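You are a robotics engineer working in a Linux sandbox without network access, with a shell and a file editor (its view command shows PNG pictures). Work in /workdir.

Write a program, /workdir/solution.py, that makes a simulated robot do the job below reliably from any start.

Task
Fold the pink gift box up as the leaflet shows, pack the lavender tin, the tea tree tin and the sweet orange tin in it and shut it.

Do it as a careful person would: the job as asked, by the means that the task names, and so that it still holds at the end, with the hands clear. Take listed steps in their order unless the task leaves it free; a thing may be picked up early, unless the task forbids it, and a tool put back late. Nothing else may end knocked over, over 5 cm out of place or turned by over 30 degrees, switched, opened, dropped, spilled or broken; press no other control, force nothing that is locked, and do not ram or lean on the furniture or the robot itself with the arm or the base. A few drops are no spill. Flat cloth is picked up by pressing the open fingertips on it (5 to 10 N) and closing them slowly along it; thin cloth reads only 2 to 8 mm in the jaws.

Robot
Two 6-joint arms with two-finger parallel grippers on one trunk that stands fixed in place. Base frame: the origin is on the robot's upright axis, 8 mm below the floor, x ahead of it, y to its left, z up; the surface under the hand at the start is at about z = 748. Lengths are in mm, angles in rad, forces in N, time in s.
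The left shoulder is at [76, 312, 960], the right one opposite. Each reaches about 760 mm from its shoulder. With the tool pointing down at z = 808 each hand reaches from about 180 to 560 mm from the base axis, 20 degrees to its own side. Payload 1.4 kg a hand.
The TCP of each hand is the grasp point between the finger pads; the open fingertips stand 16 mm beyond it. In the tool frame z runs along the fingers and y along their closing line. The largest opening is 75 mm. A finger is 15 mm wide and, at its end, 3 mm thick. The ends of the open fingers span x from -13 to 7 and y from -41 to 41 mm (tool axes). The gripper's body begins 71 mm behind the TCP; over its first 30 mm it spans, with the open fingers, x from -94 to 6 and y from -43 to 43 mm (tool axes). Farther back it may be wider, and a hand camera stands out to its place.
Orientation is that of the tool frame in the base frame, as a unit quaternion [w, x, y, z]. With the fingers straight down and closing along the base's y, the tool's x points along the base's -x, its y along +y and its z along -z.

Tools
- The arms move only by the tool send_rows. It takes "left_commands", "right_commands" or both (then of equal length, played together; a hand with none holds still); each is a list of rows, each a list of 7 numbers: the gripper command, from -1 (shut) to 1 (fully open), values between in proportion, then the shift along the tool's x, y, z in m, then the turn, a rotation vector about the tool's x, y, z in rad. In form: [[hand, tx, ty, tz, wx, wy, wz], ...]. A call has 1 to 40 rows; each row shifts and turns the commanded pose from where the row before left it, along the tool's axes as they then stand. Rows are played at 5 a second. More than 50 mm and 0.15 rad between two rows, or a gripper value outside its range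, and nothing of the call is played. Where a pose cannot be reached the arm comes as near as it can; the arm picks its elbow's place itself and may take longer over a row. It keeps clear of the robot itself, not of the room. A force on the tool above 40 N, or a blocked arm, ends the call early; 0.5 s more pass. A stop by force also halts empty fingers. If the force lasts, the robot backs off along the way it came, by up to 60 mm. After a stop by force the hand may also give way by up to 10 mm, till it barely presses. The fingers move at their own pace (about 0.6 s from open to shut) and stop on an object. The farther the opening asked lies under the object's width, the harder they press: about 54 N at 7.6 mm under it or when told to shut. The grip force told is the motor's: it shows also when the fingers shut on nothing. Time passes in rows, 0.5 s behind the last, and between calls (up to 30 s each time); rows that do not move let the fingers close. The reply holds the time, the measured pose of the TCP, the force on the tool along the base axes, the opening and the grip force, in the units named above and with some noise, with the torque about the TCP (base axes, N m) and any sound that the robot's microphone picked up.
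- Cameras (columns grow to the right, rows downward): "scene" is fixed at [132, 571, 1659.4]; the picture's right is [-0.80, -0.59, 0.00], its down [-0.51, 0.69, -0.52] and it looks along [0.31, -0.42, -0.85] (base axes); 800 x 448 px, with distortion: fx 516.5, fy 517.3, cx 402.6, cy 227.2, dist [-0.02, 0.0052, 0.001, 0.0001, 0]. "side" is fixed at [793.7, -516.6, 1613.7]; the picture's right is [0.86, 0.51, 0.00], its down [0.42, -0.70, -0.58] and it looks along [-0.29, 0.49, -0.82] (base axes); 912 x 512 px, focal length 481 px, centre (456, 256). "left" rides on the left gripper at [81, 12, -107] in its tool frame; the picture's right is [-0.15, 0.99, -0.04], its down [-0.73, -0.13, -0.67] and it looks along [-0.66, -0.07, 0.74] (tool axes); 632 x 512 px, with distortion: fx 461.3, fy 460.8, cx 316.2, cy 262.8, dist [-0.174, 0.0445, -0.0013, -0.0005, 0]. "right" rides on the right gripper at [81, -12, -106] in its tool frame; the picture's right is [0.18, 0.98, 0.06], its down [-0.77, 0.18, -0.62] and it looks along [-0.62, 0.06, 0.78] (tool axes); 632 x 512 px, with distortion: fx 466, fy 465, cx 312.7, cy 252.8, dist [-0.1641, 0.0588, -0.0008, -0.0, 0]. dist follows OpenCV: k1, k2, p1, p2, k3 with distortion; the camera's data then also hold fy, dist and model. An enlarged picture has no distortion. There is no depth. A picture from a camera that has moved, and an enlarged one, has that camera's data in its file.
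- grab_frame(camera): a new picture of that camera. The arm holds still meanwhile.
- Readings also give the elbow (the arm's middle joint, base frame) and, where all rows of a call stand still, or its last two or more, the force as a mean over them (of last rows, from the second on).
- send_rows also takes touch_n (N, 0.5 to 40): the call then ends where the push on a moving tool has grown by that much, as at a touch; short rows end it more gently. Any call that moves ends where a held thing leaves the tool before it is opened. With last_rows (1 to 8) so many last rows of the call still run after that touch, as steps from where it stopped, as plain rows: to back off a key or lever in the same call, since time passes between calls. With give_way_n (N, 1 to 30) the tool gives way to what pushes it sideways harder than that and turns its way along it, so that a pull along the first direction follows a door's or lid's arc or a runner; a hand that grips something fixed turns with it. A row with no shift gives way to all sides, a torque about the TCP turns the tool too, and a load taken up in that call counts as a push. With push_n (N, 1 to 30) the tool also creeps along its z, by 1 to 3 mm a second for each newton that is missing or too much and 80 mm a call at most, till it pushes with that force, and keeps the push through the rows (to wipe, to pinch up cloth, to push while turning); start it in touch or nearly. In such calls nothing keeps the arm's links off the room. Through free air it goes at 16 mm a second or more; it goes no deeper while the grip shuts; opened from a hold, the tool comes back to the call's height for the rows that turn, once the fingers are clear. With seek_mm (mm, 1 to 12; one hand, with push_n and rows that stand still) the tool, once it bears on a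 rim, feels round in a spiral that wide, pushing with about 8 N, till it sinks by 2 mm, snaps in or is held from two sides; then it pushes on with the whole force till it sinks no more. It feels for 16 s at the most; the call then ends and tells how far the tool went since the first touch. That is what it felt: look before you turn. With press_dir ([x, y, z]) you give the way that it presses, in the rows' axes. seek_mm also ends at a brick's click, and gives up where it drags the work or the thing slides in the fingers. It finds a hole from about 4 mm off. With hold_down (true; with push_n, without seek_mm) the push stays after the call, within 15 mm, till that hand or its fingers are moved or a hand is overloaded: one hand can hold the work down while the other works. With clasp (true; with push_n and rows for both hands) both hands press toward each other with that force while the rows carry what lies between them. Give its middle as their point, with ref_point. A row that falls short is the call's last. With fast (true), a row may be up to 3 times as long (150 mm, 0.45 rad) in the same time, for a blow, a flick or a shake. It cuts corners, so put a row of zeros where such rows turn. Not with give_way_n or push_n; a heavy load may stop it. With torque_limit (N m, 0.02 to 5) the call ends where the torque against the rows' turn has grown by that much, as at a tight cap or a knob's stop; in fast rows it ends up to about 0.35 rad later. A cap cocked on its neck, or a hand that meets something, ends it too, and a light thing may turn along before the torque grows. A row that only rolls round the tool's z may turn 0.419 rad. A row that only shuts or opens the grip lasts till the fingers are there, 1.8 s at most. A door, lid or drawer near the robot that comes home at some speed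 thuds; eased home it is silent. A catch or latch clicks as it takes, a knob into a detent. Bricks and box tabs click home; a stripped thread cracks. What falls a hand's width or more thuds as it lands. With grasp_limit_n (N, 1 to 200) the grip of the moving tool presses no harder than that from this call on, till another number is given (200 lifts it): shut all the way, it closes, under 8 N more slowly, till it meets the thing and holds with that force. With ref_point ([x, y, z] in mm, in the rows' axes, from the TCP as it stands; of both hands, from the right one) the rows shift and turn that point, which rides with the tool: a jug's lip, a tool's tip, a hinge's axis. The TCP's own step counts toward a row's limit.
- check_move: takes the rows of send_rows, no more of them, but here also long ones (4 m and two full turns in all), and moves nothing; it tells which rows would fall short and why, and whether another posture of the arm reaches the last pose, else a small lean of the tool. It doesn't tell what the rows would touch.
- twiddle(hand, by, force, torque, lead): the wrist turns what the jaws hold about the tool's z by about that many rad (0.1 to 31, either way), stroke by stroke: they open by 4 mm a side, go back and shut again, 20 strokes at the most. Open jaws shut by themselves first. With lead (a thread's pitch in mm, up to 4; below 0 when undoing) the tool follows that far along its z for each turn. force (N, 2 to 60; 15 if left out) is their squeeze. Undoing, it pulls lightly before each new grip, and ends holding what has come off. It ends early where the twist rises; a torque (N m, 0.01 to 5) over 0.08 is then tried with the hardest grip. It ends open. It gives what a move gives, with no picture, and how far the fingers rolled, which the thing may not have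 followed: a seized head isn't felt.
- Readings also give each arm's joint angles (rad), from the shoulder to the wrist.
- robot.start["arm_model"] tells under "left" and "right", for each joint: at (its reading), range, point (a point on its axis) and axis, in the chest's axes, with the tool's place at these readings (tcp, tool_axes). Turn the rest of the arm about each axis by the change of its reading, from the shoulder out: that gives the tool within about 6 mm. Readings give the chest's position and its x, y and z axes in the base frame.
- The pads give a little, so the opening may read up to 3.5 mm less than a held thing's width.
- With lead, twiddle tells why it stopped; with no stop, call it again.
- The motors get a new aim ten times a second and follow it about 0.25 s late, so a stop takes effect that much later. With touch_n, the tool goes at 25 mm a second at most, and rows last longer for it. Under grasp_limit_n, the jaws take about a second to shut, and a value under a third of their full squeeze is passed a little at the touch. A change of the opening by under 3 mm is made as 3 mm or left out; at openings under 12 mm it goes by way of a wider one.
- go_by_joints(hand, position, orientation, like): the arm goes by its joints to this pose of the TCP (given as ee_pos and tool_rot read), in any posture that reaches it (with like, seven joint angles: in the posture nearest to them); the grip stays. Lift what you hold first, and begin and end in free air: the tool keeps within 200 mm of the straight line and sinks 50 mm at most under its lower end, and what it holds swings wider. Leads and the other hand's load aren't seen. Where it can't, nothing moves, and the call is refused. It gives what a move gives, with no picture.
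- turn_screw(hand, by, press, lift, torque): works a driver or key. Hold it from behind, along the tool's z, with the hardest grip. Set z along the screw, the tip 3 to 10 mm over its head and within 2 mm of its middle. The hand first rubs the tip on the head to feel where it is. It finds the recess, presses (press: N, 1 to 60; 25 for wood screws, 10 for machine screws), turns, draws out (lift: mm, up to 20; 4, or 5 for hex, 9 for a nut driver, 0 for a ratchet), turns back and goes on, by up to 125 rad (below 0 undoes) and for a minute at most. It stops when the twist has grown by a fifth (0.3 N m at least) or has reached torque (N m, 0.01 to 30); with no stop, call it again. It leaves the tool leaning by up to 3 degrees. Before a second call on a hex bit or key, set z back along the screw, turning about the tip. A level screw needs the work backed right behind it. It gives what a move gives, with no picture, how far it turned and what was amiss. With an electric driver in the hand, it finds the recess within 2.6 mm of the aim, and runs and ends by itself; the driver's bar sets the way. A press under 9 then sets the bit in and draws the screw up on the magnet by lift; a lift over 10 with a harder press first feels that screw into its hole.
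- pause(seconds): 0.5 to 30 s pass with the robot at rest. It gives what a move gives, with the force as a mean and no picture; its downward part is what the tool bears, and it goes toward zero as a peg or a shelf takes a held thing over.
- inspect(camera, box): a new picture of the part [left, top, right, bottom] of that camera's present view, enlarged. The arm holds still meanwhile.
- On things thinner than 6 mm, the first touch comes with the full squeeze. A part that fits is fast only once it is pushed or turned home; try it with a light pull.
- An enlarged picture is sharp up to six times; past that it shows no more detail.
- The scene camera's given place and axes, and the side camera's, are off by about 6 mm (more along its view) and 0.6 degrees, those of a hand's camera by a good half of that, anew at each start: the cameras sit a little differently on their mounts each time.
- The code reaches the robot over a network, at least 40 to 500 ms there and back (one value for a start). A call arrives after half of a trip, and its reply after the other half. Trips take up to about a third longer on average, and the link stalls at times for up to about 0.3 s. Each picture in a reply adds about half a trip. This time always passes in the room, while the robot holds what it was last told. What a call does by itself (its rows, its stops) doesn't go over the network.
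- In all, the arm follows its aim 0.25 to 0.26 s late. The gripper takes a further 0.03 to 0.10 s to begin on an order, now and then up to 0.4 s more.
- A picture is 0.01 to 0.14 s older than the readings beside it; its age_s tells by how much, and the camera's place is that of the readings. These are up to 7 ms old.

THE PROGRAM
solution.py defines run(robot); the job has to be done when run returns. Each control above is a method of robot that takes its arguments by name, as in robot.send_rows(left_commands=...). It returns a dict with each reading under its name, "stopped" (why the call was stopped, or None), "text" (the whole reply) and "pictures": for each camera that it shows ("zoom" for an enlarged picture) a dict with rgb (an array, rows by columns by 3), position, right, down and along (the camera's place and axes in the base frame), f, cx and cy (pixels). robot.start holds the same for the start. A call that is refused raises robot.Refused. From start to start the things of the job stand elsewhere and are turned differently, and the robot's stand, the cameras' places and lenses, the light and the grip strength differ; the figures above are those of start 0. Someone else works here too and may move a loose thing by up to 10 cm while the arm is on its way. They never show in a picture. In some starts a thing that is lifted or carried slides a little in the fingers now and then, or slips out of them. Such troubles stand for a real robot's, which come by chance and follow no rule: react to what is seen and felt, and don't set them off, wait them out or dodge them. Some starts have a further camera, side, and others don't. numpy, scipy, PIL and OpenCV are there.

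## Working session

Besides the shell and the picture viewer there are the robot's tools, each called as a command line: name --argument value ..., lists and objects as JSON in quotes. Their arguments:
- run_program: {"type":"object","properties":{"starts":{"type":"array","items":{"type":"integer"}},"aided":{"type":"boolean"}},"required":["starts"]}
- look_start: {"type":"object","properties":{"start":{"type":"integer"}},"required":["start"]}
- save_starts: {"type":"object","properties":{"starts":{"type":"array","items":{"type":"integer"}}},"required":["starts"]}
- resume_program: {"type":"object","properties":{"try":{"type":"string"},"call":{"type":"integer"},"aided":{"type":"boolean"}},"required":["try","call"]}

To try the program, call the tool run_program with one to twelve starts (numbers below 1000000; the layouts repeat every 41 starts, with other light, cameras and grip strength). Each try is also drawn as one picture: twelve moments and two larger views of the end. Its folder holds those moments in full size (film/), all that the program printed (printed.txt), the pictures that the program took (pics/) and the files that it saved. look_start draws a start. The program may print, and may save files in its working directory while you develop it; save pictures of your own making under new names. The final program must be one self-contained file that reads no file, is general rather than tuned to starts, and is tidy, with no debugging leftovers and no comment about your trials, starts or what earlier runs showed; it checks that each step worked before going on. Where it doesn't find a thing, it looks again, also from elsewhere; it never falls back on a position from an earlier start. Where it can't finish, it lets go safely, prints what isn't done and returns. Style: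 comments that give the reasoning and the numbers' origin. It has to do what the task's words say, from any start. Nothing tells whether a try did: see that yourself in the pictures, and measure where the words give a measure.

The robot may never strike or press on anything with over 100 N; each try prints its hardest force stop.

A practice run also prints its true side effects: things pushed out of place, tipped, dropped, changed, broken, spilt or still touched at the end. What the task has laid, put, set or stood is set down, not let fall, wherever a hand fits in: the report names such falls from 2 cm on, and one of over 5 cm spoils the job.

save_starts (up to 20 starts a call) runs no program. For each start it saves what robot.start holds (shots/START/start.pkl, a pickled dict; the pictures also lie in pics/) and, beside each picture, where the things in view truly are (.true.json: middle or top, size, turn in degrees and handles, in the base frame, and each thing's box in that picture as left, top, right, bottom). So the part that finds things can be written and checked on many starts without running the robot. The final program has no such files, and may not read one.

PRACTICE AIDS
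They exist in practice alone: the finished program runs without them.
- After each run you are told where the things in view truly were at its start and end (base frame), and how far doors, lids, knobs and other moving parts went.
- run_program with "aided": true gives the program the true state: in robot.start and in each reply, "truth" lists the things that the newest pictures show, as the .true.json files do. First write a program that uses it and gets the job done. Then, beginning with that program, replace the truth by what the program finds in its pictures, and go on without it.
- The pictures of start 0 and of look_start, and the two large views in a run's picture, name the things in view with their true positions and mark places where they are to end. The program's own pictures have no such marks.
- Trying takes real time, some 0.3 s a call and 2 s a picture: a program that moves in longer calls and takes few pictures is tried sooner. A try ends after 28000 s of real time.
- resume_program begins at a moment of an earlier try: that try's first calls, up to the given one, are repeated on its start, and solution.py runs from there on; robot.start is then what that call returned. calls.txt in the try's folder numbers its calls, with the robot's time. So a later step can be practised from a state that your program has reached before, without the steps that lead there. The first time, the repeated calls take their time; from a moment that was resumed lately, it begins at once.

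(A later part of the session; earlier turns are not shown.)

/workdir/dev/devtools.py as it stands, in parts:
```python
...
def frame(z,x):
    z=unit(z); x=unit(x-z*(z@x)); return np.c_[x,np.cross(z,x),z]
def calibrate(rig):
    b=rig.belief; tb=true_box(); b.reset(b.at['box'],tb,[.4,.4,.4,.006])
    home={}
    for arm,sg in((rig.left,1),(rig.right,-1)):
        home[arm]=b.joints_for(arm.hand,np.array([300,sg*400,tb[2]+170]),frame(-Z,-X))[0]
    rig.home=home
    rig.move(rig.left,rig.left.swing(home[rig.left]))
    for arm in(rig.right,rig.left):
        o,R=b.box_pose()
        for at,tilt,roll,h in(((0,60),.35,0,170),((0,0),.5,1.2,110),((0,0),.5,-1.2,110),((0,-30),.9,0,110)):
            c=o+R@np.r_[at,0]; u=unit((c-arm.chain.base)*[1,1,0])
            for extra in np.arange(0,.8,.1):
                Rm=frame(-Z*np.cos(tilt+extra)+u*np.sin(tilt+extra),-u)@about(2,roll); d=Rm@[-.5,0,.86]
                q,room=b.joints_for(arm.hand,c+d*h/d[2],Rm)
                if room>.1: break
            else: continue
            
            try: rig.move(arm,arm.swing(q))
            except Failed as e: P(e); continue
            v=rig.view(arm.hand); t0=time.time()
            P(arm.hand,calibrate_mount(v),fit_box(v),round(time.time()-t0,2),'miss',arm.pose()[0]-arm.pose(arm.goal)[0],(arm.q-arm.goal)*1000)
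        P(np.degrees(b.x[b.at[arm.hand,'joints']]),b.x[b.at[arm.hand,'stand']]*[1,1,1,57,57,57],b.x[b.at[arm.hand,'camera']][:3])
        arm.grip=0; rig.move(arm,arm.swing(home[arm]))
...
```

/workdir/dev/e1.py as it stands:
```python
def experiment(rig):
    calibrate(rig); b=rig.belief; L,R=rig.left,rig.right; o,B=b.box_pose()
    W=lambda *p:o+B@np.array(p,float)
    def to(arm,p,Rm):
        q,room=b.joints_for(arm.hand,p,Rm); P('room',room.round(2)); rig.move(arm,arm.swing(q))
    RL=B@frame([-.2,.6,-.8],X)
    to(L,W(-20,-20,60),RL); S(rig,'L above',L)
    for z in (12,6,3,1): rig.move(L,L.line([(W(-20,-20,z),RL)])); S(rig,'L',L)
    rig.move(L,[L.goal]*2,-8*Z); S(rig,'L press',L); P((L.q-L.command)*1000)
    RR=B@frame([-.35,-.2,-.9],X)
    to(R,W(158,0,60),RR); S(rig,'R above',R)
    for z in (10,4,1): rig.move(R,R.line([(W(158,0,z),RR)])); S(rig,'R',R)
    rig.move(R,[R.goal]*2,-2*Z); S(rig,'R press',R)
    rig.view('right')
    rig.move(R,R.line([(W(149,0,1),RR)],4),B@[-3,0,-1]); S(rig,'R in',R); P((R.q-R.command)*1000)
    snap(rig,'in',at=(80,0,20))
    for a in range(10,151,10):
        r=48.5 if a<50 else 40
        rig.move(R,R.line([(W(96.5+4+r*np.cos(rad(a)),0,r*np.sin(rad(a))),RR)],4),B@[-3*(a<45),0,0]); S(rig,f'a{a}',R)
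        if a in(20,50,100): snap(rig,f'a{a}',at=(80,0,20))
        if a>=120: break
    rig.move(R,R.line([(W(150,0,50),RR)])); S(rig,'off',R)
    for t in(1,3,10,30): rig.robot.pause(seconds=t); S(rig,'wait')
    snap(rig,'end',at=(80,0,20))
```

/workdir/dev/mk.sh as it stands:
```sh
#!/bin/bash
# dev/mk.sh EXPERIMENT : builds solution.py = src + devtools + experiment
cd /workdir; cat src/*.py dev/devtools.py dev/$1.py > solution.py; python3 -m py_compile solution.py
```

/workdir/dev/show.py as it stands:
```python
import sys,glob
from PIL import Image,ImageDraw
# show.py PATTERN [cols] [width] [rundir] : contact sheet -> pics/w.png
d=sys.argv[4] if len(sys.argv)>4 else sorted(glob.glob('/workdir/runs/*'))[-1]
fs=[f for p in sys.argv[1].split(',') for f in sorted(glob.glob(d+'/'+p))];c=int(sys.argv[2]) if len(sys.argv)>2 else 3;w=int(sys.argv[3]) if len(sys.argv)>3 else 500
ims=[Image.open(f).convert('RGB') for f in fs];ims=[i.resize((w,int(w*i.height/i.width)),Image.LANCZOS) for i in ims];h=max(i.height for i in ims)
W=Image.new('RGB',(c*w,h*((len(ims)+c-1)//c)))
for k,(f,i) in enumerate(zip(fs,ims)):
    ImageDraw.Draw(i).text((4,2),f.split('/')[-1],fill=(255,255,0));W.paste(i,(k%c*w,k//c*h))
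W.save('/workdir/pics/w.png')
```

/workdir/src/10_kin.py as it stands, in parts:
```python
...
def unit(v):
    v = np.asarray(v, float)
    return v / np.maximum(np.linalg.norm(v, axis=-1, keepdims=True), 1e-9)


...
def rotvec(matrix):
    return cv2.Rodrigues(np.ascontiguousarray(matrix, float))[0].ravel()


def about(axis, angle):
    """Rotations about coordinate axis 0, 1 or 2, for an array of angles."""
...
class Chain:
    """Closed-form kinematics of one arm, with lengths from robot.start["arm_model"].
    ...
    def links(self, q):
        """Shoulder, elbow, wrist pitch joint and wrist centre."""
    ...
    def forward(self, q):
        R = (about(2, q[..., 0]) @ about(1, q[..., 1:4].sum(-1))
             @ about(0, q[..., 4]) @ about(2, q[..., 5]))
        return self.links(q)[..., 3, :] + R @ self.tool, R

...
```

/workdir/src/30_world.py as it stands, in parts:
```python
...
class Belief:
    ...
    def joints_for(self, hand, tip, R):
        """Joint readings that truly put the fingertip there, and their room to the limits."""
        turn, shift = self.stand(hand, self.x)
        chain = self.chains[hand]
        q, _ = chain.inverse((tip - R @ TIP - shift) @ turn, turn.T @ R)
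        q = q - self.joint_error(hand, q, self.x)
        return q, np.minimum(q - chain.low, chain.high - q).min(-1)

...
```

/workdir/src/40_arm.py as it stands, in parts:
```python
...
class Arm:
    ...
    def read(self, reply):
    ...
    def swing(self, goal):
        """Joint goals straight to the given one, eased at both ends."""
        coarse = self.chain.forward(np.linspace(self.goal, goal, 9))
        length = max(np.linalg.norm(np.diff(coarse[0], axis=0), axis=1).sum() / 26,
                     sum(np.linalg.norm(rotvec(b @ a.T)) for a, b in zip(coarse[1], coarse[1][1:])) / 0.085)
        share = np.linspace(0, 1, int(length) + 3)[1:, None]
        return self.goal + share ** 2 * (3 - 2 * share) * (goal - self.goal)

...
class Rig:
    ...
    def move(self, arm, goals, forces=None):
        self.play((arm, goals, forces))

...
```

```bash
cd /workdir && d=$(ls -d runs/* | tail -1); cat $d/log.txt | cut -c1-250; python3 dev/show.py 's0*.png' 2 600
```

```text
right False (264, 383) 0.08 miss [2.9 2.7 1.4] [ 1.6  9.4 -8.9 -7.5  2.2  6.8]
right True (155, 309) 0.07 miss [ 2.6 -0.4 -0. ] [ -4.    8.  -10.2   6.9  -1.5   1.1]
right True (172, 279) 0.07 miss [-1.   2.  -2.3] [  3.   16.8 -16.9  17.9  -1.3   9.8]
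right True (0, 0) 0.03 miss [ 4.6 -2.3 -0.1] [ -2.   13.3 -29.3  18.2   6.5  -1.2]
[ 0.4 -0.2  0.4 -1.2  1.  -0.5] [-1.6  1.6  3.1 -0.3 -0.4  0. ] [ 0.2 -1.9 -2.6]
left True (279, 403) 0.07 miss [-0.9 -1.4  0. ] [ 2.7  0.8 -0.5 -1.7 17.1 -3.2]
left True (250, 395) 0.07 miss [-1.3 -3.  -1.8] [-4.6  9.2 -6.7  4.3  1.7 -0.3]
left True (214, 348) 0.07 miss [ 0.8  2.4 -4. ] [-0.8  8.7  1.6 -0.2 -8.1 -0.9]
left True (0, 0) 0.03 miss [-0.9 -4.4  4.3] [ -2.1  11.8 -37.5  21.1   0.7  -2.1]
[ 0.3 -0.2  0.5 -3.2  1.1  3.3] [-10.8  -0.7   2.8   0.3  -0.5   0.1] [-3.2  0.9  1.2]
room 0.94
32 60s L above [-20.4 -21.5  60.5] goal [-20.1 -20.   60. ] F [2.9 0.6 0.9] box[405, -35, 744] 163 t0 
34 61s L [-20.8 -20.6  12.5] goal [-20.1 -20.   12. ] F [-1.8 -1.3  0.9] box[405, -35, 744] 163 t0 
36 62s L [-20.5 -21.    5.8] goal [-20.1 -20.    6. ] F [-1.7 -0.1  1.2] box[405, -35, 744] 163 t0 
38 63s L [-20.5 -21.    5. ] goal [-20.1 -20.    3. ] F [ 1.9 -1.2  2.7] box[405, -35, 744] 163 t0 
40 64s L [-20.9 -20.6   5.1] goal [-20.1 -20.    1. ] F [ 1.  -0.8  2.6] box[405, -36, 744] 163 t0 
42 65s L press [-20.6 -21.9   2.8] goal [-20.1 -20.    1. ] F [ 1.1 -2.7 10.4] box[405, -36, 744] 163 t0 
[  3.2 -66.1 -31.8  -5.1  69.6 -19.5]
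room 0.72
44 70s R above [157.2   0.4  59.1] goal [158.  -0.  60.] F [-0.3  0.   0.4] box[405, -36, 744] 163 t0 
Traceback (most recent call last):
  File "solution.py", line 708, in run
    try: experiment(rig)
         ~~~~~~~~~~^^^^^
  File "solution.py", line 721, in experiment
    for z in (10,4,1): rig.move(R,R.line([(W(158,0,z),RR)])); S(rig,'R',R)
                       ~~~~~~~~^^^^^^^^^^^^^^^^^^^^^^^^^^^^^
  File "solution.py", line 632, in move
    self.play((arm, goals, forces))
    ~~~~~~~~~^^^^^^^^^^^^^^^^^^^^^^
  File "solution.py", line 623, in play
    raise Failed(verdict)
<run_path>.Failed: right hand would fall short: row 2, 3, 4 (row 2: the arm would meet the robot's body; short by 5.0 mm and 0.0 rad; no clear posture reaches the last pose from here; it does with the tool turned by [-0.209, 0.471, -0.052] rad about 
Traceback (most recent call last):
  File "/workdir/dev/show.py", line 6, in <module>
    ims=[Image.open(f).convert('RGB') for f in fs];ims=[i.resize((w,int(w*i.height/i.width)),Image.LANCZOS) for i in ims];h=max(i.height for i in ims)
                                                                                                                            ~~~^^^^^^^^^^^^^^^^^^^^^^^
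ValueError: max() iterable argument is empty
```

```bash
cd /workdir && sed -i 's/frame(\[-.35,-.2,-.9\],X)/frame([-.12,-.2,-.9],X)/' dev/e1.py && sed -i 's/,((0,-30),.9,0,110))/)/' dev/devtools.py && dev/mk.sh e1
```

```text
(no output)
```

run_program --starts '[8]' --aided true

```text
start 8: the program ran to its end; ended at 56 s after 39 calls; force stops 0; side effects: gift box is still touched; picture: runs/009_start8/film.png
truly, at the start (base frame, mm): pink gift box middle [405.0, -35.0, 744.0], turned 163.0 degrees; lavender tin middle [367.0, 343.0, 756.0], turned 120.0 degrees; pink gift box inside top [405.0, -37.0, 745.0], turned 163.0 degrees; tea tree tin middle [438.0, 311.0, 756.0], turned 38.0 degrees; sweet orange tin middle [294.0, 413.0, 756.0], turned -165.0 degrees; pink gift box right side middle [290.0, 0.0, 744.0], turned to 0.0 degrees (shut 90.0, open 0.0); pink gift box right front ear middle [316.0, 84.0, 744.0], turned to -0.0 degrees (shut 90.0, open 0.0); pink gift box right back ear middle [265.0, -81.0, 744.0], turned to 0.0 degrees (shut 90.0, open 0.0); tin tray middle [385.0, 348.0, 748.0], turned -132.0 degrees; pink gift box front wall middle [431.0, 47.0, 744.0], turned to -0.0 degrees (shut 90.0, open 0.0); pink gift box wall top middle [439.0, 73.0, 744.0], turned to -0.0 degrees (shut 90.0, open 0.0); pink gift box back wall middle [380.0, -117.0, 744.0], turned to -0.0 degrees (shut 90.0, open 0.0); pink gift box inner wall middle [447.0, 98.0, 744.0], turned to -0.0 degrees (shut 90.0, open 0.0); pink gift box right lid wing middle [251.0, -164.0, 744.0], turned to 0.0 degrees (shut 90.0, open 0.0); pink gift box lid middle [356.0, -194.0, 744.0], turned to -0.0 degrees (shut 90.0, open 0.0); pink gift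 box left side middle [520.0, -71.0, 744.0], turned to 0.0 degrees (shut 90.0, open 0.0)
truly, at the end (base frame, mm): pink gift box middle [405.0, -36.0, 744.0], turned 163.0 degrees; pink gift box inside top [405.0, -37.0, 745.0], turned 163.0 degrees; tea tree tin middle [438.0, 311.0, 756.0], turned 38.0 degrees; sweet orange tin middle [294.0, 413.0, 756.0], turned -165.0 degrees; pink gift box front wall middle [431.0, 46.0, 744.0], turned to 0.0 degrees (shut 90.0, open 0.0); pink gift box right side middle [290.0, 0.0, 744.0], turned to 0.0 degrees (shut 90.0, open 0.0); pink gift box wall top middle [439.0, 73.0, 744.0], turned to -0.0 degrees (shut 90.0, open 0.0); pink gift box left side middle [520.0, -71.0, 744.0], turned to 0.0 degrees (shut 90.0, open 0.0); pink gift box inner wall middle [447.0, 98.0, 744.0], turned to -0.0 degrees (shut 90.0, open 0.0); pink gift box right back ear middle [265.0, -81.0, 744.0], turned to 0.0 degrees (shut 90.0, open 0.0); pink gift box left front ear middle [546.0, 12.0, 744.0], turned to 0.0 degrees (shut 90.0, open 0.0); pink gift box back wall middle [380.0, -117.0, 744.0], turned to 0.0 degrees (shut 90.0, open 0.0); pink gift box right front ear middle [316.0, 84.0, 744.0], turned to 0.0 degrees (shut 90.0, open 0.0); pink gift box left back ear middle [495.0, -153.0, 744.0], turned to 0.0 degrees (shut 90.0, open 0.0); pink gift box right lid wing middle [250.0, -165.0, 744.0], turned to 0.0 degrees (shut 90.0, open 0.0); pink gift box lid middle [356.0, -194.0, 744.0], turned to -0.0 degrees (shut 90.0, open 0.0)
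truly, parts that move: pink gift box right side turns from 90 (shut) to 0 (open) degrees: 0 at the start, 0 to 0 on the way, 0 at the end; pink gift box right front ear turns from 90 (shut) to 0 (open) degrees: -0 at the start, -0 to -0 on the way, 0 at the end; pink gift box right back ear turns from 90 (shut) to 0 (open) degrees: 0 at the start, 0 to 0 on the way, 0 at the end; pink gift box front wall turns from 90 (shut) to 0 (open) degrees: -0 at the start, -0 to -0 on the way, 0 at the end; pink gift box wall top turns from 90 (shut) to 0 (open) degrees: -0 at the start, -0 to -0 on the way, -0 at the end; pink gift box back wall turns from 90 (shut) to 0 (open) degrees: -0 at the start, -0 to -0 on the way, 0 at the end; pink gift box inner wall turns from 90 (shut) to 0 (open) degrees: -0 at the start, -0 to -0 on the way, -0 at the end; pink gift box right lid wing turns from 90 (shut) to 0 (open) degrees: 0 at the start, 0 to 0 on the way, 0 at the end
```

```bash
cd /workdir && d=$(ls -d runs/* | tail -1); tail -n +18 $d/log.txt | cut -c1-250; python3 dev/show.py 's[0-9]*.png' 2 600
```

```text
38 56s R above [155.1   0.1  58.5] goal [158.  -0.  60.] F [-0.7  0.4  2.1] box[405, -36, 744] 163 t0 
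Traceback (most recent call last):
  File "solution.py", line 708, in run
    try: experiment(rig)
         ~~~~~~~~~~^^^^^
  File "solution.py", line 721, in experiment
    for z in (10,4,1): rig.move(R,R.line([(W(158,0,z),RR)])); S(rig,'R',R)
                       ~~~~~~~~^^^^^^^^^^^^^^^^^^^^^^^^^^^^^
  File "solution.py", line 632, in move
    self.play((arm, goals, forces))
    ~~~~~~~~~^^^^^^^^^^^^^^^^^^^^^^
  File "solution.py", line 623, in play
    raise Failed(verdict)
<run_path>.Failed: right hand would fall short: row 4 (row 4: the arm would meet the robot's body; short by 5.0 mm and 0.0 rad; no clear posture reaches the last pose from here; it does with the tool turned by [-0.122, 0.227, 0.017] rad about the bas
Traceback (most recent call last):
  File "/workdir/dev/show.py", line 6, in <module>
    ims=[Image.open(f).convert('RGB') for f in fs];ims=[i.resize((w,int(w*i.height/i.width)),Image.LANCZOS) for i in ims];h=max(i.height for i in ims)
                                                                                                                            ~~~^^^^^^^^^^^^^^^^^^^^^^^
ValueError: max() iterable argument is empty
```

```bash
cd /workdir && cat > dev/e2.py <<'EOF'
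import re
def experiment(rig):
    b=rig.belief; L,R=rig.left,rig.right; b.x[:]=0; rng=np.random.default_rng(1); data=[]
    L.grip=R.grip=0
    hl=b.joints_for('left',np.array([300,400,900.]),frame(-Z,-X))[0]; hr=b.joints_for('right',np.array([380,-350,850.]),frame(-Z,-X))[0]
    rig.move(L,L.swing(hl)); rig.move(R,R.swing(hr))
    def rand_R(hand,p,spread):
        while 1:
            u=unit((p-b.chains[hand].base)*[1,1,0]); z=unit(-Z+u*rng.uniform(-.2,1.)*spread+np.cross(Z,u)*rng.uniform(-.7,.7))
            Rm=frame(z,-u)@about(2,rng.uniform(-1.9,1.9))
            if b.joints_for(hand,p,Rm)[1]>.1: return Rm
    def probe(p0,p1,Rm,kind):
        q,room=b.joints_for('right',np.linspace(p0,p1,34),np.array([Rm]*34))
        if room.min()<.03: return False
        qs=np.r_[np.linspace(R.command,q[0],6)[:-1],q]; p,RR=R.chain.forward(qs)
        rows=[[-1,*map(float,RR[i].T@(p[i+1]-p[i])/1000),*map(float,rotvec(RR[i].T@RR[i+1]))] for i in range(len(qs)-1)]
        t=rig.robot.check_move(right_commands=rows)['text']; m=re.search(r'\(row (\d+): ([^;]*)',t)
        data.append((kind,qs,L.q.copy(),L.command.copy(),int(m[1]) if m else None,m[2] if m else '')); return True
    n=0
    while n<110:
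        p=np.array([170,rng.uniform(-150,120),rng.uniform(740,860)]); n+=probe(p+[170,0,0],p,rand_R('right',p+[60,0,0],.7),'body')
    for k in range(8):
        pl=np.array([rng.uniform(330,450),rng.uniform(-150,30),760]); rig.move(L,L.swing(b.joints_for('left',pl+[0,0,20],rand_R('left',pl,1.3))[0]))
        n=0
        while n<22:
            p=pl+[rng.uniform(-70,70),rng.uniform(0,60),rng.uniform(20,70)]; d=unit([rng.uniform(-.6,.6),-1,rng.uniform(0,.4)])
            n+=probe(p+220*d,p,rand_R('right',p,.8),'arm')
    pickle.dump((slim(rig.robot.start),data),open('coll.pkl','wb'))
def slim(r): return {k:v for k,v in r.items() if k!='pictures'}
EOF
dev/mk.sh e2
```

```text
(no output)
```

run_program --starts '[8]' --aided true

```text
start 8: the program ran to its end; ended at 42 s after 165 calls; force stops 0; side effects: none; picture: runs/010_start8/film.png
truly, at the start (base frame, mm): pink gift box middle [405.0, -35.0, 744.0], turned 163.0 degrees; lavender tin middle [367.0, 343.0, 756.0], turned 120.0 degrees; pink gift box inside top [405.0, -37.0, 745.0], turned 163.0 degrees; tea tree tin middle [438.0, 311.0, 756.0], turned 38.0 degrees; sweet orange tin middle [294.0, 413.0, 756.0], turned -165.0 degrees; pink gift box right side middle [290.0, 0.0, 744.0], turned to 0.0 degrees (shut 90.0, open 0.0); pink gift box right front ear middle [316.0, 84.0, 744.0], turned to -0.0 degrees (shut 90.0, open 0.0); pink gift box right back ear middle [265.0, -81.0, 744.0], turned to 0.0 degrees (shut 90.0, open 0.0); tin tray middle [385.0, 348.0, 748.0], turned -132.0 degrees; pink gift box front wall middle [431.0, 47.0, 744.0], turned to -0.0 degrees (shut 90.0, open 0.0); pink gift box wall top middle [439.0, 73.0, 744.0], turned to -0.0 degrees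 (shut 90.0, open 0.0); pink gift box back wall middle [380.0, -117.0, 744.0], turned to -0.0 degrees (shut 90.0, open 0.0); pink gift box inner wall middle [447.0, 98.0, 744.0], turned to -0.0 degrees (shut 90.0, open 0.0); pink gift box right lid wing middle [251.0, -164.0, 744.0], turned to 0.0 degrees (shut 90.0, open 0.0); pink gift box lid middle [356.0, -194.0, 744.0], turned to -0.0 degrees (shut 90.0, open 0.0); pink gift box left side middle [520.0, -71.0, 744.0], turned to 0.0 degrees (shut 90.0, open 0.0)
truly, at the end (base frame, mm): pink gift box middle [407.0, -35.0, 744.0], turned 163.0 degrees; lavender tin middle [367.0, 343.0, 756.0], turned 120.0 degrees; pink gift box inside top [406.0, -37.0, 745.0], turned 163.0 degrees; tea tree tin middle [438.0, 311.0, 756.0], turned 38.0 degrees; sweet orange tin middle [294.0, 413.0, 756.0], turned -165.0 degrees; pink gift box right side middle [291.0, 0.0, 744.0], turned to 0.0 degrees (shut 90.0, open 0.0); pink gift box right front ear middle [317.0, 84.0, 744.0], turned to 0.0 degrees (shut 90.0, open 0.0); pink gift box front wall middle [432.0, 47.0, 744.0], turned to 0.0 degrees (shut 90.0, open 0.0); pink gift box right back ear middle [266.0, -81.0, 744.0], turned to 0.0 degrees (shut 90.0, open 0.0); pink gift box wall top middle [440.0, 73.0, 744.0], turned to -0.0 degrees (shut 90.0, open 0.0); pink gift box lid flap middle [335.0, -267.0, 744.0], turned to 0.0 degrees (shut 90.0, open 0.0); pink gift box inner wall middle [448.0, 98.0, 744.0], turned to -0.0 degrees (shut 90.0, open 0.0); pink gift box back wall middle [381.0, -117.0, 744.0], turned to 0.0 degrees (shut 90.0, open 0.0); pink gift box left lid wing middle [461.0, -229.0, 744.0], turned to 0.0 degrees (shut 90.0, open 0.0); pink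 gift box lid middle [357.0, -194.0, 744.0], turned to -0.0 degrees (shut 90.0, open 0.0); pink gift box right lid wing middle [252.0, -164.0, 744.0], turned to 0.0 degrees (shut 90.0, open 0.0)
truly, parts that move: pink gift box right side turns from 90 (shut) to 0 (open) degrees: 0 at the start, 0 to 0 on the way, 0 at the end; pink gift box right front ear turns from 90 (shut) to 0 (open) degrees: -0 at the start, -0 to -0 on the way, 0 at the end; pink gift box right back ear turns from 90 (shut) to 0 (open) degrees: 0 at the start, 0 to 0 on the way, 0 at the end; pink gift box front wall turns from 90 (shut) to 0 (open) degrees: -0 at the start, -0 to -0 on the way, 0 at the end; pink gift box wall top turns from 90 (shut) to 0 (open) degrees: -0 at the start, -0 to -0 on the way, -0 at the end; pink gift box back wall turns from 90 (shut) to 0 (open) degrees: -0 at the start, -0 to -0 on the way, 0 at the end; pink gift box inner wall turns from 90 (shut) to 0 (open) degrees: -0 at the start, -0 to -0 on the way, -0 at the end; pink gift box right lid wing turns from 90 (shut) to 0 (open) degrees: 0 at the start, 0 to 0 on the way, 0 at the end
```

```bash
cd /workdir; d=$(ls -d runs/* | tail -1); cat $d/log.txt | tail -5; cp $d/coll.pkl dev/; python3 - <<'EOF'
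import pickle,collections
exec(open('src/10_kin.py').read())
np.set_printoptions(precision=0,suppress=True,linewidth=200)
st,data=pickle.load(open('dev/coll.pkl','rb'));C=Chain(st,'right')
print(collections.Counter((d[0],d[5],d[4] and d[4]>6) for d in data))
rows=[]
for kind,qs,ql,qc,k,why in data:
    if 'body' in why and k>6:
        q=(qs[k]+qs[k-1])/2;p,R=C.forward(q);rows.append(np.r_[p+R@[81,-9,-107],C.links(q)[3],p+R@[-44,0,-70],p,R[0]*100])
rows=np.array(rows);print(rows[np.argsort(rows[:,2])][::3])
EOF
python3 dev/show.py 'film/0[789]*.png,film/10*' 2 800
```

```text
    ~~~~~~~~~^^^^^^^^^^^^^^^^^^^^^^
  File "solution.py", line 623, in play
    raise Failed(verdict)
<run_path>.Failed: left hand would fall short: row 11, 12, 13, 14, 15, 16, 17, 18, 19, 21, 22, 23 (row 11: the arm would meet the robot's body; short by 5.0 mm and 0.087 rad; another posture of the arm reaches the last pose)
cp: cannot stat 'runs/010_start8/coll.pkl': No such file or directory
Traceback (most recent call last):
  File "<stdin>", line 4, in <module>
FileNotFoundError: [Errno 2] No such file or directory: 'dev/coll.pkl'
```

View /workdir/pics/w.png

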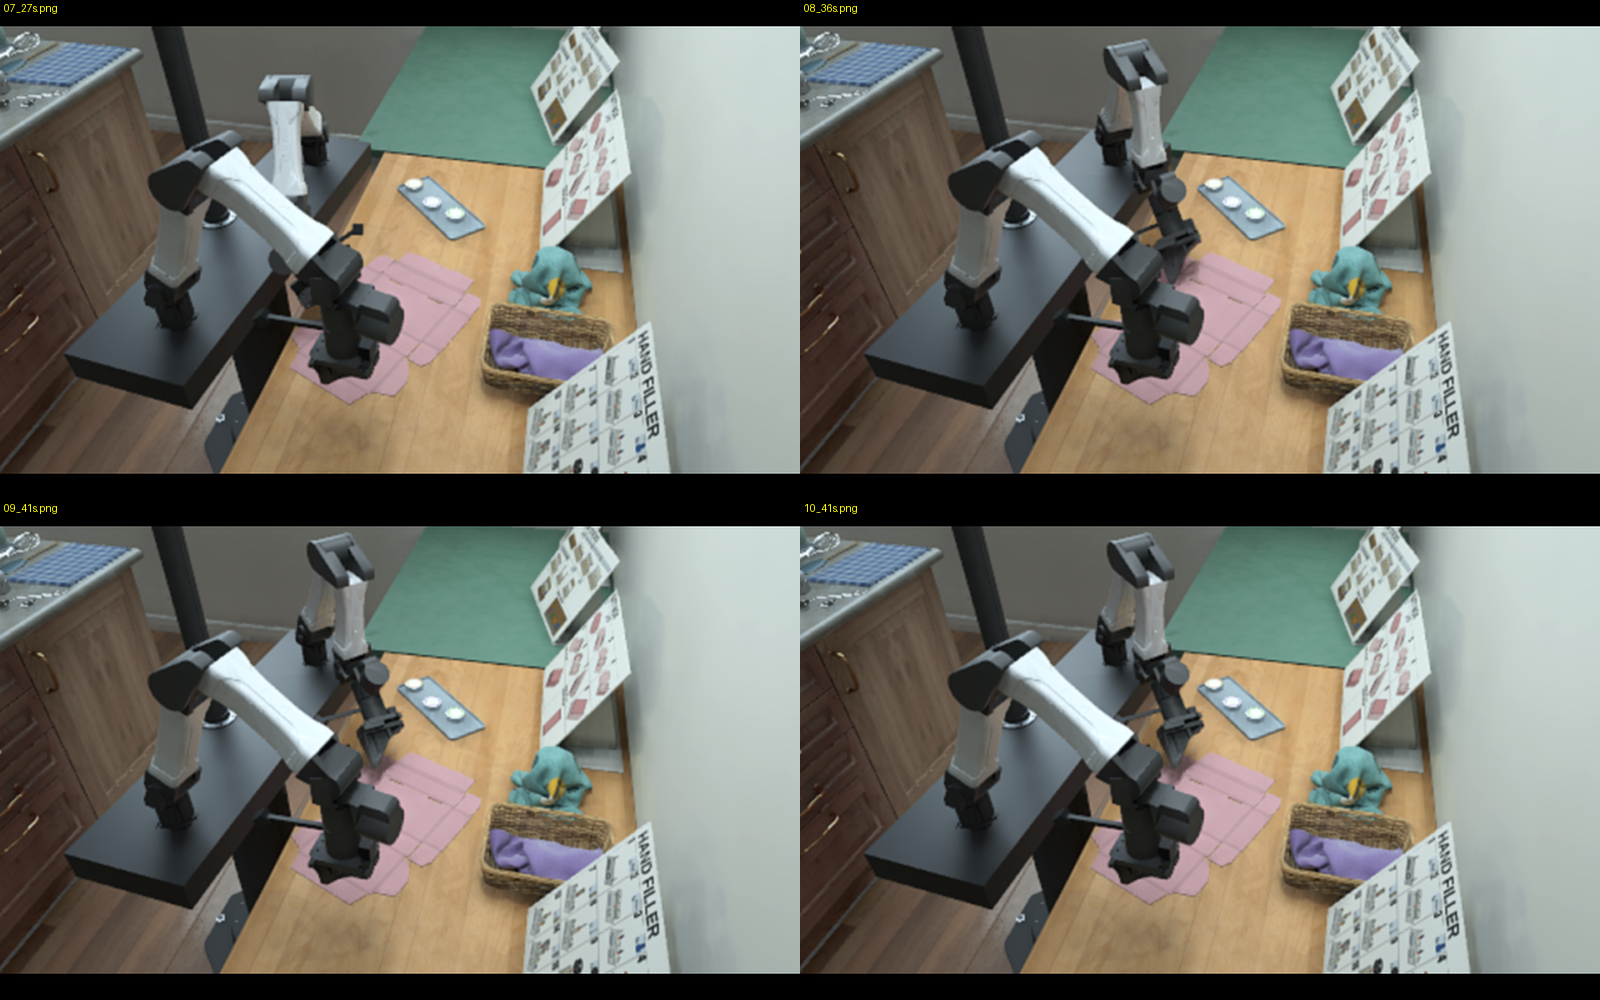

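```bash
cd /workdir && ls -la . src dev && wc -l src/* dev/*
```

```text
.:
total 76
drwxr-xr-x  9 agent agent  4096 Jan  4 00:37 .
drwxr-xr-x 22 root  root   4096 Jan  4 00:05 ..
drwxr-xr-x  2 agent agent  4096 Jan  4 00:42 __pycache__
drwxr-xr-x  2 agent agent  4096 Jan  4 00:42 dev
drwxr-xr-x  2 agent agent  4096 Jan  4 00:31 pics
drwxr-xr-x 13 agent agent  4096 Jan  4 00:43 runs
drwxr-xr-x 22 agent agent  4096 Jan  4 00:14 shots
-rw-r--r--  1 agent agent 35888 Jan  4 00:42 solution.py
drwxr-xr-x  2 agent agent  4096 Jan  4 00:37 src
drwxr-xr-x  3 agent agent  4096 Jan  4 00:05 start0

dev:
total 68
drwxr-xr-x 2 agent agent 4096 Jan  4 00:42 .
drwxr-xr-x 9 agent agent 4096 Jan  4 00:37 ..
-rw-r--r-- 1 agent agent 2552 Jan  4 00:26 cal0.py
-rw-r--r-- 1 agent agent 1436 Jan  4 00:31 cal1.py
-rw-r--r-- 1 agent agent 3744 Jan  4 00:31 cal2.py
-rw-r--r-- 1 agent agent 4117 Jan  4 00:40 devtools.py
-rw-r--r-- 1 agent agent 1267 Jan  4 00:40 e1.py
-rw-r--r-- 1 agent agent 1863 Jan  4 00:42 e2.py
-rw-r--r-- 1 agent agent  275 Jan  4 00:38 ed.py
-rw-r--r-- 1 agent agent 3772 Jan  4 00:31 fit0.py
-rw-r--r-- 1 agent agent 2433 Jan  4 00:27 lib0.py
-rwxr-xr-x 1 agent agent  187 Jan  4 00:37 mk.sh
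-rw-r--r-- 1 agent agent  878 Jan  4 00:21 mosaic.py
-rw-r--r-- 1 agent agent  723 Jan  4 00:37 show.py
-rw-r--r-- 1 agent agent 1872 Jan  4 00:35 tips.py
-rw-r--r-- 1 agent agent 1247 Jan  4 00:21 util.py

src:
total 52
drwxr-xr-x 2 agent agent 4096 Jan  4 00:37 .
drwxr-xr-x 9 agent agent 4096 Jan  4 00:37 ..
-rw-r--r-- 1 agent agent 4882 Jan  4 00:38 10_kin.py
-rw-r--r-- 1 agent agent 4562 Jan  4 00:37 20_box.py
-rw-r--r-- 1 agent agent 8941 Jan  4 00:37 30_world.py
-rw-r--r-- 1 agent agent 4426 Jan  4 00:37 35_edges.py
-rw-r--r-- 1 agent agent 7097 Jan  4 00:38 40_arm.py
  115 src/10_kin.py
   96 src/20_box.py
  195 src/30_world.py
   86 src/35_edges.py
  144 src/40_arm.py
   47 dev/cal0.py
   28 dev/cal1.py
   59 dev/cal2.py
   73 dev/devtools.py
   24 dev/e1.py
   29 dev/e2.py
    4 dev/ed.py
   64 dev/fit0.py
   52 dev/lib0.py
    3 dev/mk.sh
   20 dev/mosaic.py
   10 dev/show.py
   27 dev/tips.py
   27 dev/util.py
 1103 total
```

```bash
cd /workdir && cat src/10_kin.py src/20_box.py
```

```text
import cv2
import numpy as np

rad = np.radians
X, Y, Z = np.eye(3)


class Failed(Exception):
    """A step did not work out."""


def unit(v):
    v = np.asarray(v, float)
    return v / np.maximum(np.linalg.norm(v, axis=-1, keepdims=True), 1e-9)


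def rot(vector):
    """Rotation matrix of a rotation vector."""
    return cv2.Rodrigues(np.asarray(vector, float))[0]


def rotvec(matrix):
    return cv2.Rodrigues(np.ascontiguousarray(matrix, float))[0].ravel()


def about(axis, angle):
    """Rotations about coordinate axis 0, 1 or 2, for an array of angles."""
    angle = np.asarray(angle, float)
    i, j = (axis + 1) % 3, (axis + 2) % 3
    out = np.zeros(angle.shape + (3, 3))
    out[..., axis, axis] = 1
    out[..., i, i] = out[..., j, j] = np.cos(angle)
    out[..., j, i] = np.sin(angle)
    out[..., i, j] = -out[..., j, i]
    return out


def wrap(angle):
    return (angle + np.pi) % (2 * np.pi) - np.pi


# ---------------------------------------------------------------------------
# Kinematics
# ---------------------------------------------------------------------------

MOVING_JOINTS = [0, 1, 3, 4, 5, 6]      # the third of the seven readings is a fixed joint
TIP = np.array([1.5, 0.0, 16.0])        # middle of the shut fingers' flat end, tool frame


class Chain:
    """Closed-form kinematics of one arm, with lengths from robot.start["arm_model"].

    Joint vectors are (azimuth, shoulder, elbow, wrist pitch, wrist swing, roll), with
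    the left arm's mirrored signs undone. Everything works on arrays of them.
    """

    def __init__(self, start, hand):
        model = start["arm_model"][hand]
        at, limits, point, axis = (np.array(model[key], float)[MOVING_JOINTS]
                                   for key in ("at", "range", "point", "axis"))
        mirror = np.sign(axis[0, 2])
        self.sign = np.array([mirror, 1, 1, 1, mirror, mirror])
        self.zero = np.array([0, 0, 0, 0, np.pi / 2, 0])
        self.low, self.high = np.sort((limits.T - self.zero) * self.sign, axis=0)
        self.base = np.r_[point[0, :2], point[1, 2]] + start["chest position"]
        self.shoulder = np.linalg.norm((point[1] - point[0])[:2])
        self.upper, self.fore = np.linalg.norm(np.diff(point[1:4], axis=0), axis=1)
        fore = point[3] - point[2]
        self.crank = np.arctan2(fore @ np.cross(axis[1], Z), fore[2]) - at[1] - at[2]
        self.low[2] = 0.2 - self.crank      # keep clear of the stretched elbow
        wrist = point[4] + axis[4] * ((point[3] - point[4]) @ axis[4])
        self.wrist = np.linalg.norm(wrist - point[3])
        self.tool = np.array(model["tool_axes"]) @ (model["tcp"] - wrist)

    def from_reading(self, angles):
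        return (np.array(angles)[MOVING_JOINTS] - self.zero) * self.sign

    def links(self, q):
        """Shoulder, elbow, wrist pitch joint and wrist centre."""
        azimuth = q[..., :1]
        slope = np.cumsum(q[..., 1:4], axis=-1) + [0, self.crank, 0]
        slope = np.concatenate([np.full_like(azimuth, np.pi / 2), slope], axis=-1)
        length = np.array([self.shoulder, self.upper, self.fore, self.wrist])
        out = np.cumsum(length * np.sin(slope), axis=-1)
        up = np.cumsum(length * np.cos(slope), axis=-1)
        return self.base + np.stack([out * np.cos(azimuth), out * np.sin(azimuth), up], axis=-1)

    def forward(self, q):
        R = (about(2, q[..., 0]) @ about(1, q[..., 1:4].sum(-1))
             @ about(0, q[..., 4]) @ about(2, q[..., 5]))
        return self.links(q)[..., 3, :] + R @ self.tool, R

    def inverse(self, p, R):
        """Joints for TCP poses, and the room (rad) to the nearest limit; below 0: unreachable."""
        w = p - R @ self.tool - self.base
        azimuth = np.arctan2(w[..., 1], w[..., 0])
        M = about(2, -azimuth) @ R
        pitch = np.arctan2(M[..., 0, 2], M[..., 2, 2]) % (2 * np.pi)
        swing = -np.arcsin(np.clip(M[..., 1, 2], -1, 1))
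        roll = np.arctan2(M[..., 1, 0], M[..., 1, 1])
        out = np.hypot(w[..., 0], w[..., 1]) - self.shoulder - self.wrist * np.sin(pitch)
        up = w[..., 2] - self.wrist * np.cos(pitch)
        cos = (out ** 2 + up ** 2 - self.upper ** 2 - self.fore ** 2) / (2 * self.upper * self.fore)
        bend = np.arccos(np.clip(cos, -1, 1))
        shoulder = np.arctan2(out, up) - np.arctan2(self.fore * np.sin(bend),
                                                    self.upper + self.fore * np.cos(bend))
        elbow = bend - self.crank
        q = np.stack([azimuth, shoulder, elbow, pitch - shoulder - elbow, swing, roll], axis=-1)
        return q, np.minimum(q - self.low, self.high - q).min(-1)

    def tip_jacobian(self, q):
        """How the fingertip moves (mm) per rad of each joint: 6 x 3."""
        p, R = self.forward(q + 1e-5 * np.r_[np.zeros((1, 6)), np.eye(6)])
        tips = p + R @ TIP
        return (tips[1:] - tips[0]) / 1e-5


# ---------------------------------------------------------------------------
# The box. Its frame lies in the middle of the floor panel, half way through the card:
# x along the long side, y towards the lid, z up. Sizes are measured from enlarged pictures
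# of the flat blank. Panels that come in pairs end in "+" or "-", the sign of their x.
# ---------------------------------------------------------------------------

SKIN = 1.4              # half the card's thickness
SIDE_X, WALL_Y, EAR_Y = 96.5, 61.6, 58.2
TOP_Y, INNER_Y, LID_Y, FLAP_Y, WING_X = 109.6, 116.4, 109.5, 222.2, 92.2


def mirrored(half):
    return half + [(-x, y) for x, y in half[::-1]]


class Panel:
    """A flat piece of the blank that turns about a crease in its parent."""

    def __init__(self, parent, crease, outward, outline):
        self.parent = parent
        self.outward = np.r_[outward, 0.0]              # from the crease to the free edge
        self.pivot = self.outward * crease
        self.axis = np.cross(self.outward, Z)           # a positive angle folds it up
        outline = np.array(outline, float)
        if cv2.contourArea(outline.astype(np.float32), True) < 0:
            outline = outline[::-1]
        self.outline = outline                          # counter-clockwise


def blank_panels():
    panels = {
        "floor": Panel(None, 0, (1, 0), mirrored([(SIDE_X, -WALL_Y), (SIDE_X, WALL_Y)])),
        "front": Panel("floor", WALL_Y, (0, -1), mirrored([(98, -WALL_Y), (98, -TOP_Y)])),
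        "top": Panel("front", TOP_Y, (0, -1), mirrored([(94, -TOP_Y), (94, -INNER_Y)])),
        "inner": Panel("top", INNER_Y, (0, -1), mirrored(
            [(93.7, -INNER_Y), (91.2, -163), (72, -163), (69, -166), (39, -166), (36, -163)])),
        "back": Panel("floor", WALL_Y, (0, 1), mirrored([(96.9, WALL_Y), (96.9, LID_Y)])),
        "lid": Panel("back", LID_Y, (0, 1), mirrored([(WING_X, LID_Y), (WING_X, FLAP_Y)])),
        "flap": Panel("lid", FLAP_Y, (0, 1), mirrored([(87.6, FLAP_Y), (76, 262.7)])),
    }
    pairs = {
        "side": ("floor", SIDE_X, (1, 0),
                 [(SIDE_X, -EAR_Y), (145, -EAR_Y), (145, EAR_Y), (SIDE_X, EAR_Y)]),
        "front ear": ("side", EAR_Y, (0, -1), [(100.2, -EAR_Y), (143.2, -EAR_Y), (143.2, -98.3),
                                               (133.2, -118.6), (100.2, -118.6)]),
        "back ear": ("side", EAR_Y, (0, 1), [(100.2, EAR_Y), (143.2, EAR_Y), (143.2, 93.4),
                                             (132.5, 114), (100.2, 114)]),
        "wing": ("lid", WING_X, (1, 0), [(WING_X, 216.8), (132.4, 201), (132.4, 160), (125.1, 145),
                                         (117.4, 132.7), (109.1, 123), (99.1, 117), (WING_X, 116)]),
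    }
    for name, (parent, crease, outward, outline) in pairs.items():
        for mark, sign in (("+", 1), ("-", -1)):
            panels[name + mark] = Panel(parent + mark if parent in pairs else parent, crease,
                                        np.multiply(outward, (sign, 1)),
                                        np.multiply(outline, (sign, 1)))
    return panels


PANELS = blank_panels()
NAMES = list(PANELS)
CREASES = NAMES[1:]


def panel_poses(angles):
    """Rotation and shift that take each panel from the flat blank to the folded box."""
    poses = {"floor": (np.eye(3), np.zeros(3))}
    for name in CREASES:
        panel = PANELS[name]
        R, t = poses[panel.parent]
        turn = rot(panel.axis * angles.get(name, 0.0))
        poses[name] = R @ turn, t + R @ (panel.pivot - turn @ panel.pivot)
    return poses


def cut_edges(step=4.0):
    """Points along the blank's cut edges: place, outward normal and panel number."""
    points, normals, owners = [], [], []
    outlines = [panel.outline.astype(np.float32) for panel in PANELS.values()]
    for number, outline in enumerate(outlines):
        for a, b in zip(outline, np.roll(outline, -1, axis=0)):
            length = np.linalg.norm(b - a)
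            along = (b - a) / length
            normal = np.array([along[1], -along[0]])
            beyond = tuple(map(float, (a + b) / 2 + normal))
            if length < 8 or any(cv2.pointPolygonTest(o, beyond, False) >= 0 for o in outlines):
                continue
            for s in np.linspace(2.5, length - 2.5, max(2, int(length / step))):
                points.append(np.r_[a + along * s, 0])
                normals.append(np.r_[normal, 0])
                owners.append(number)
    return np.array(points), np.array(normals), np.array(owners)


EDGE_POINTS, EDGE_NORMALS, EDGE_OWNERS = cut_edges()
```

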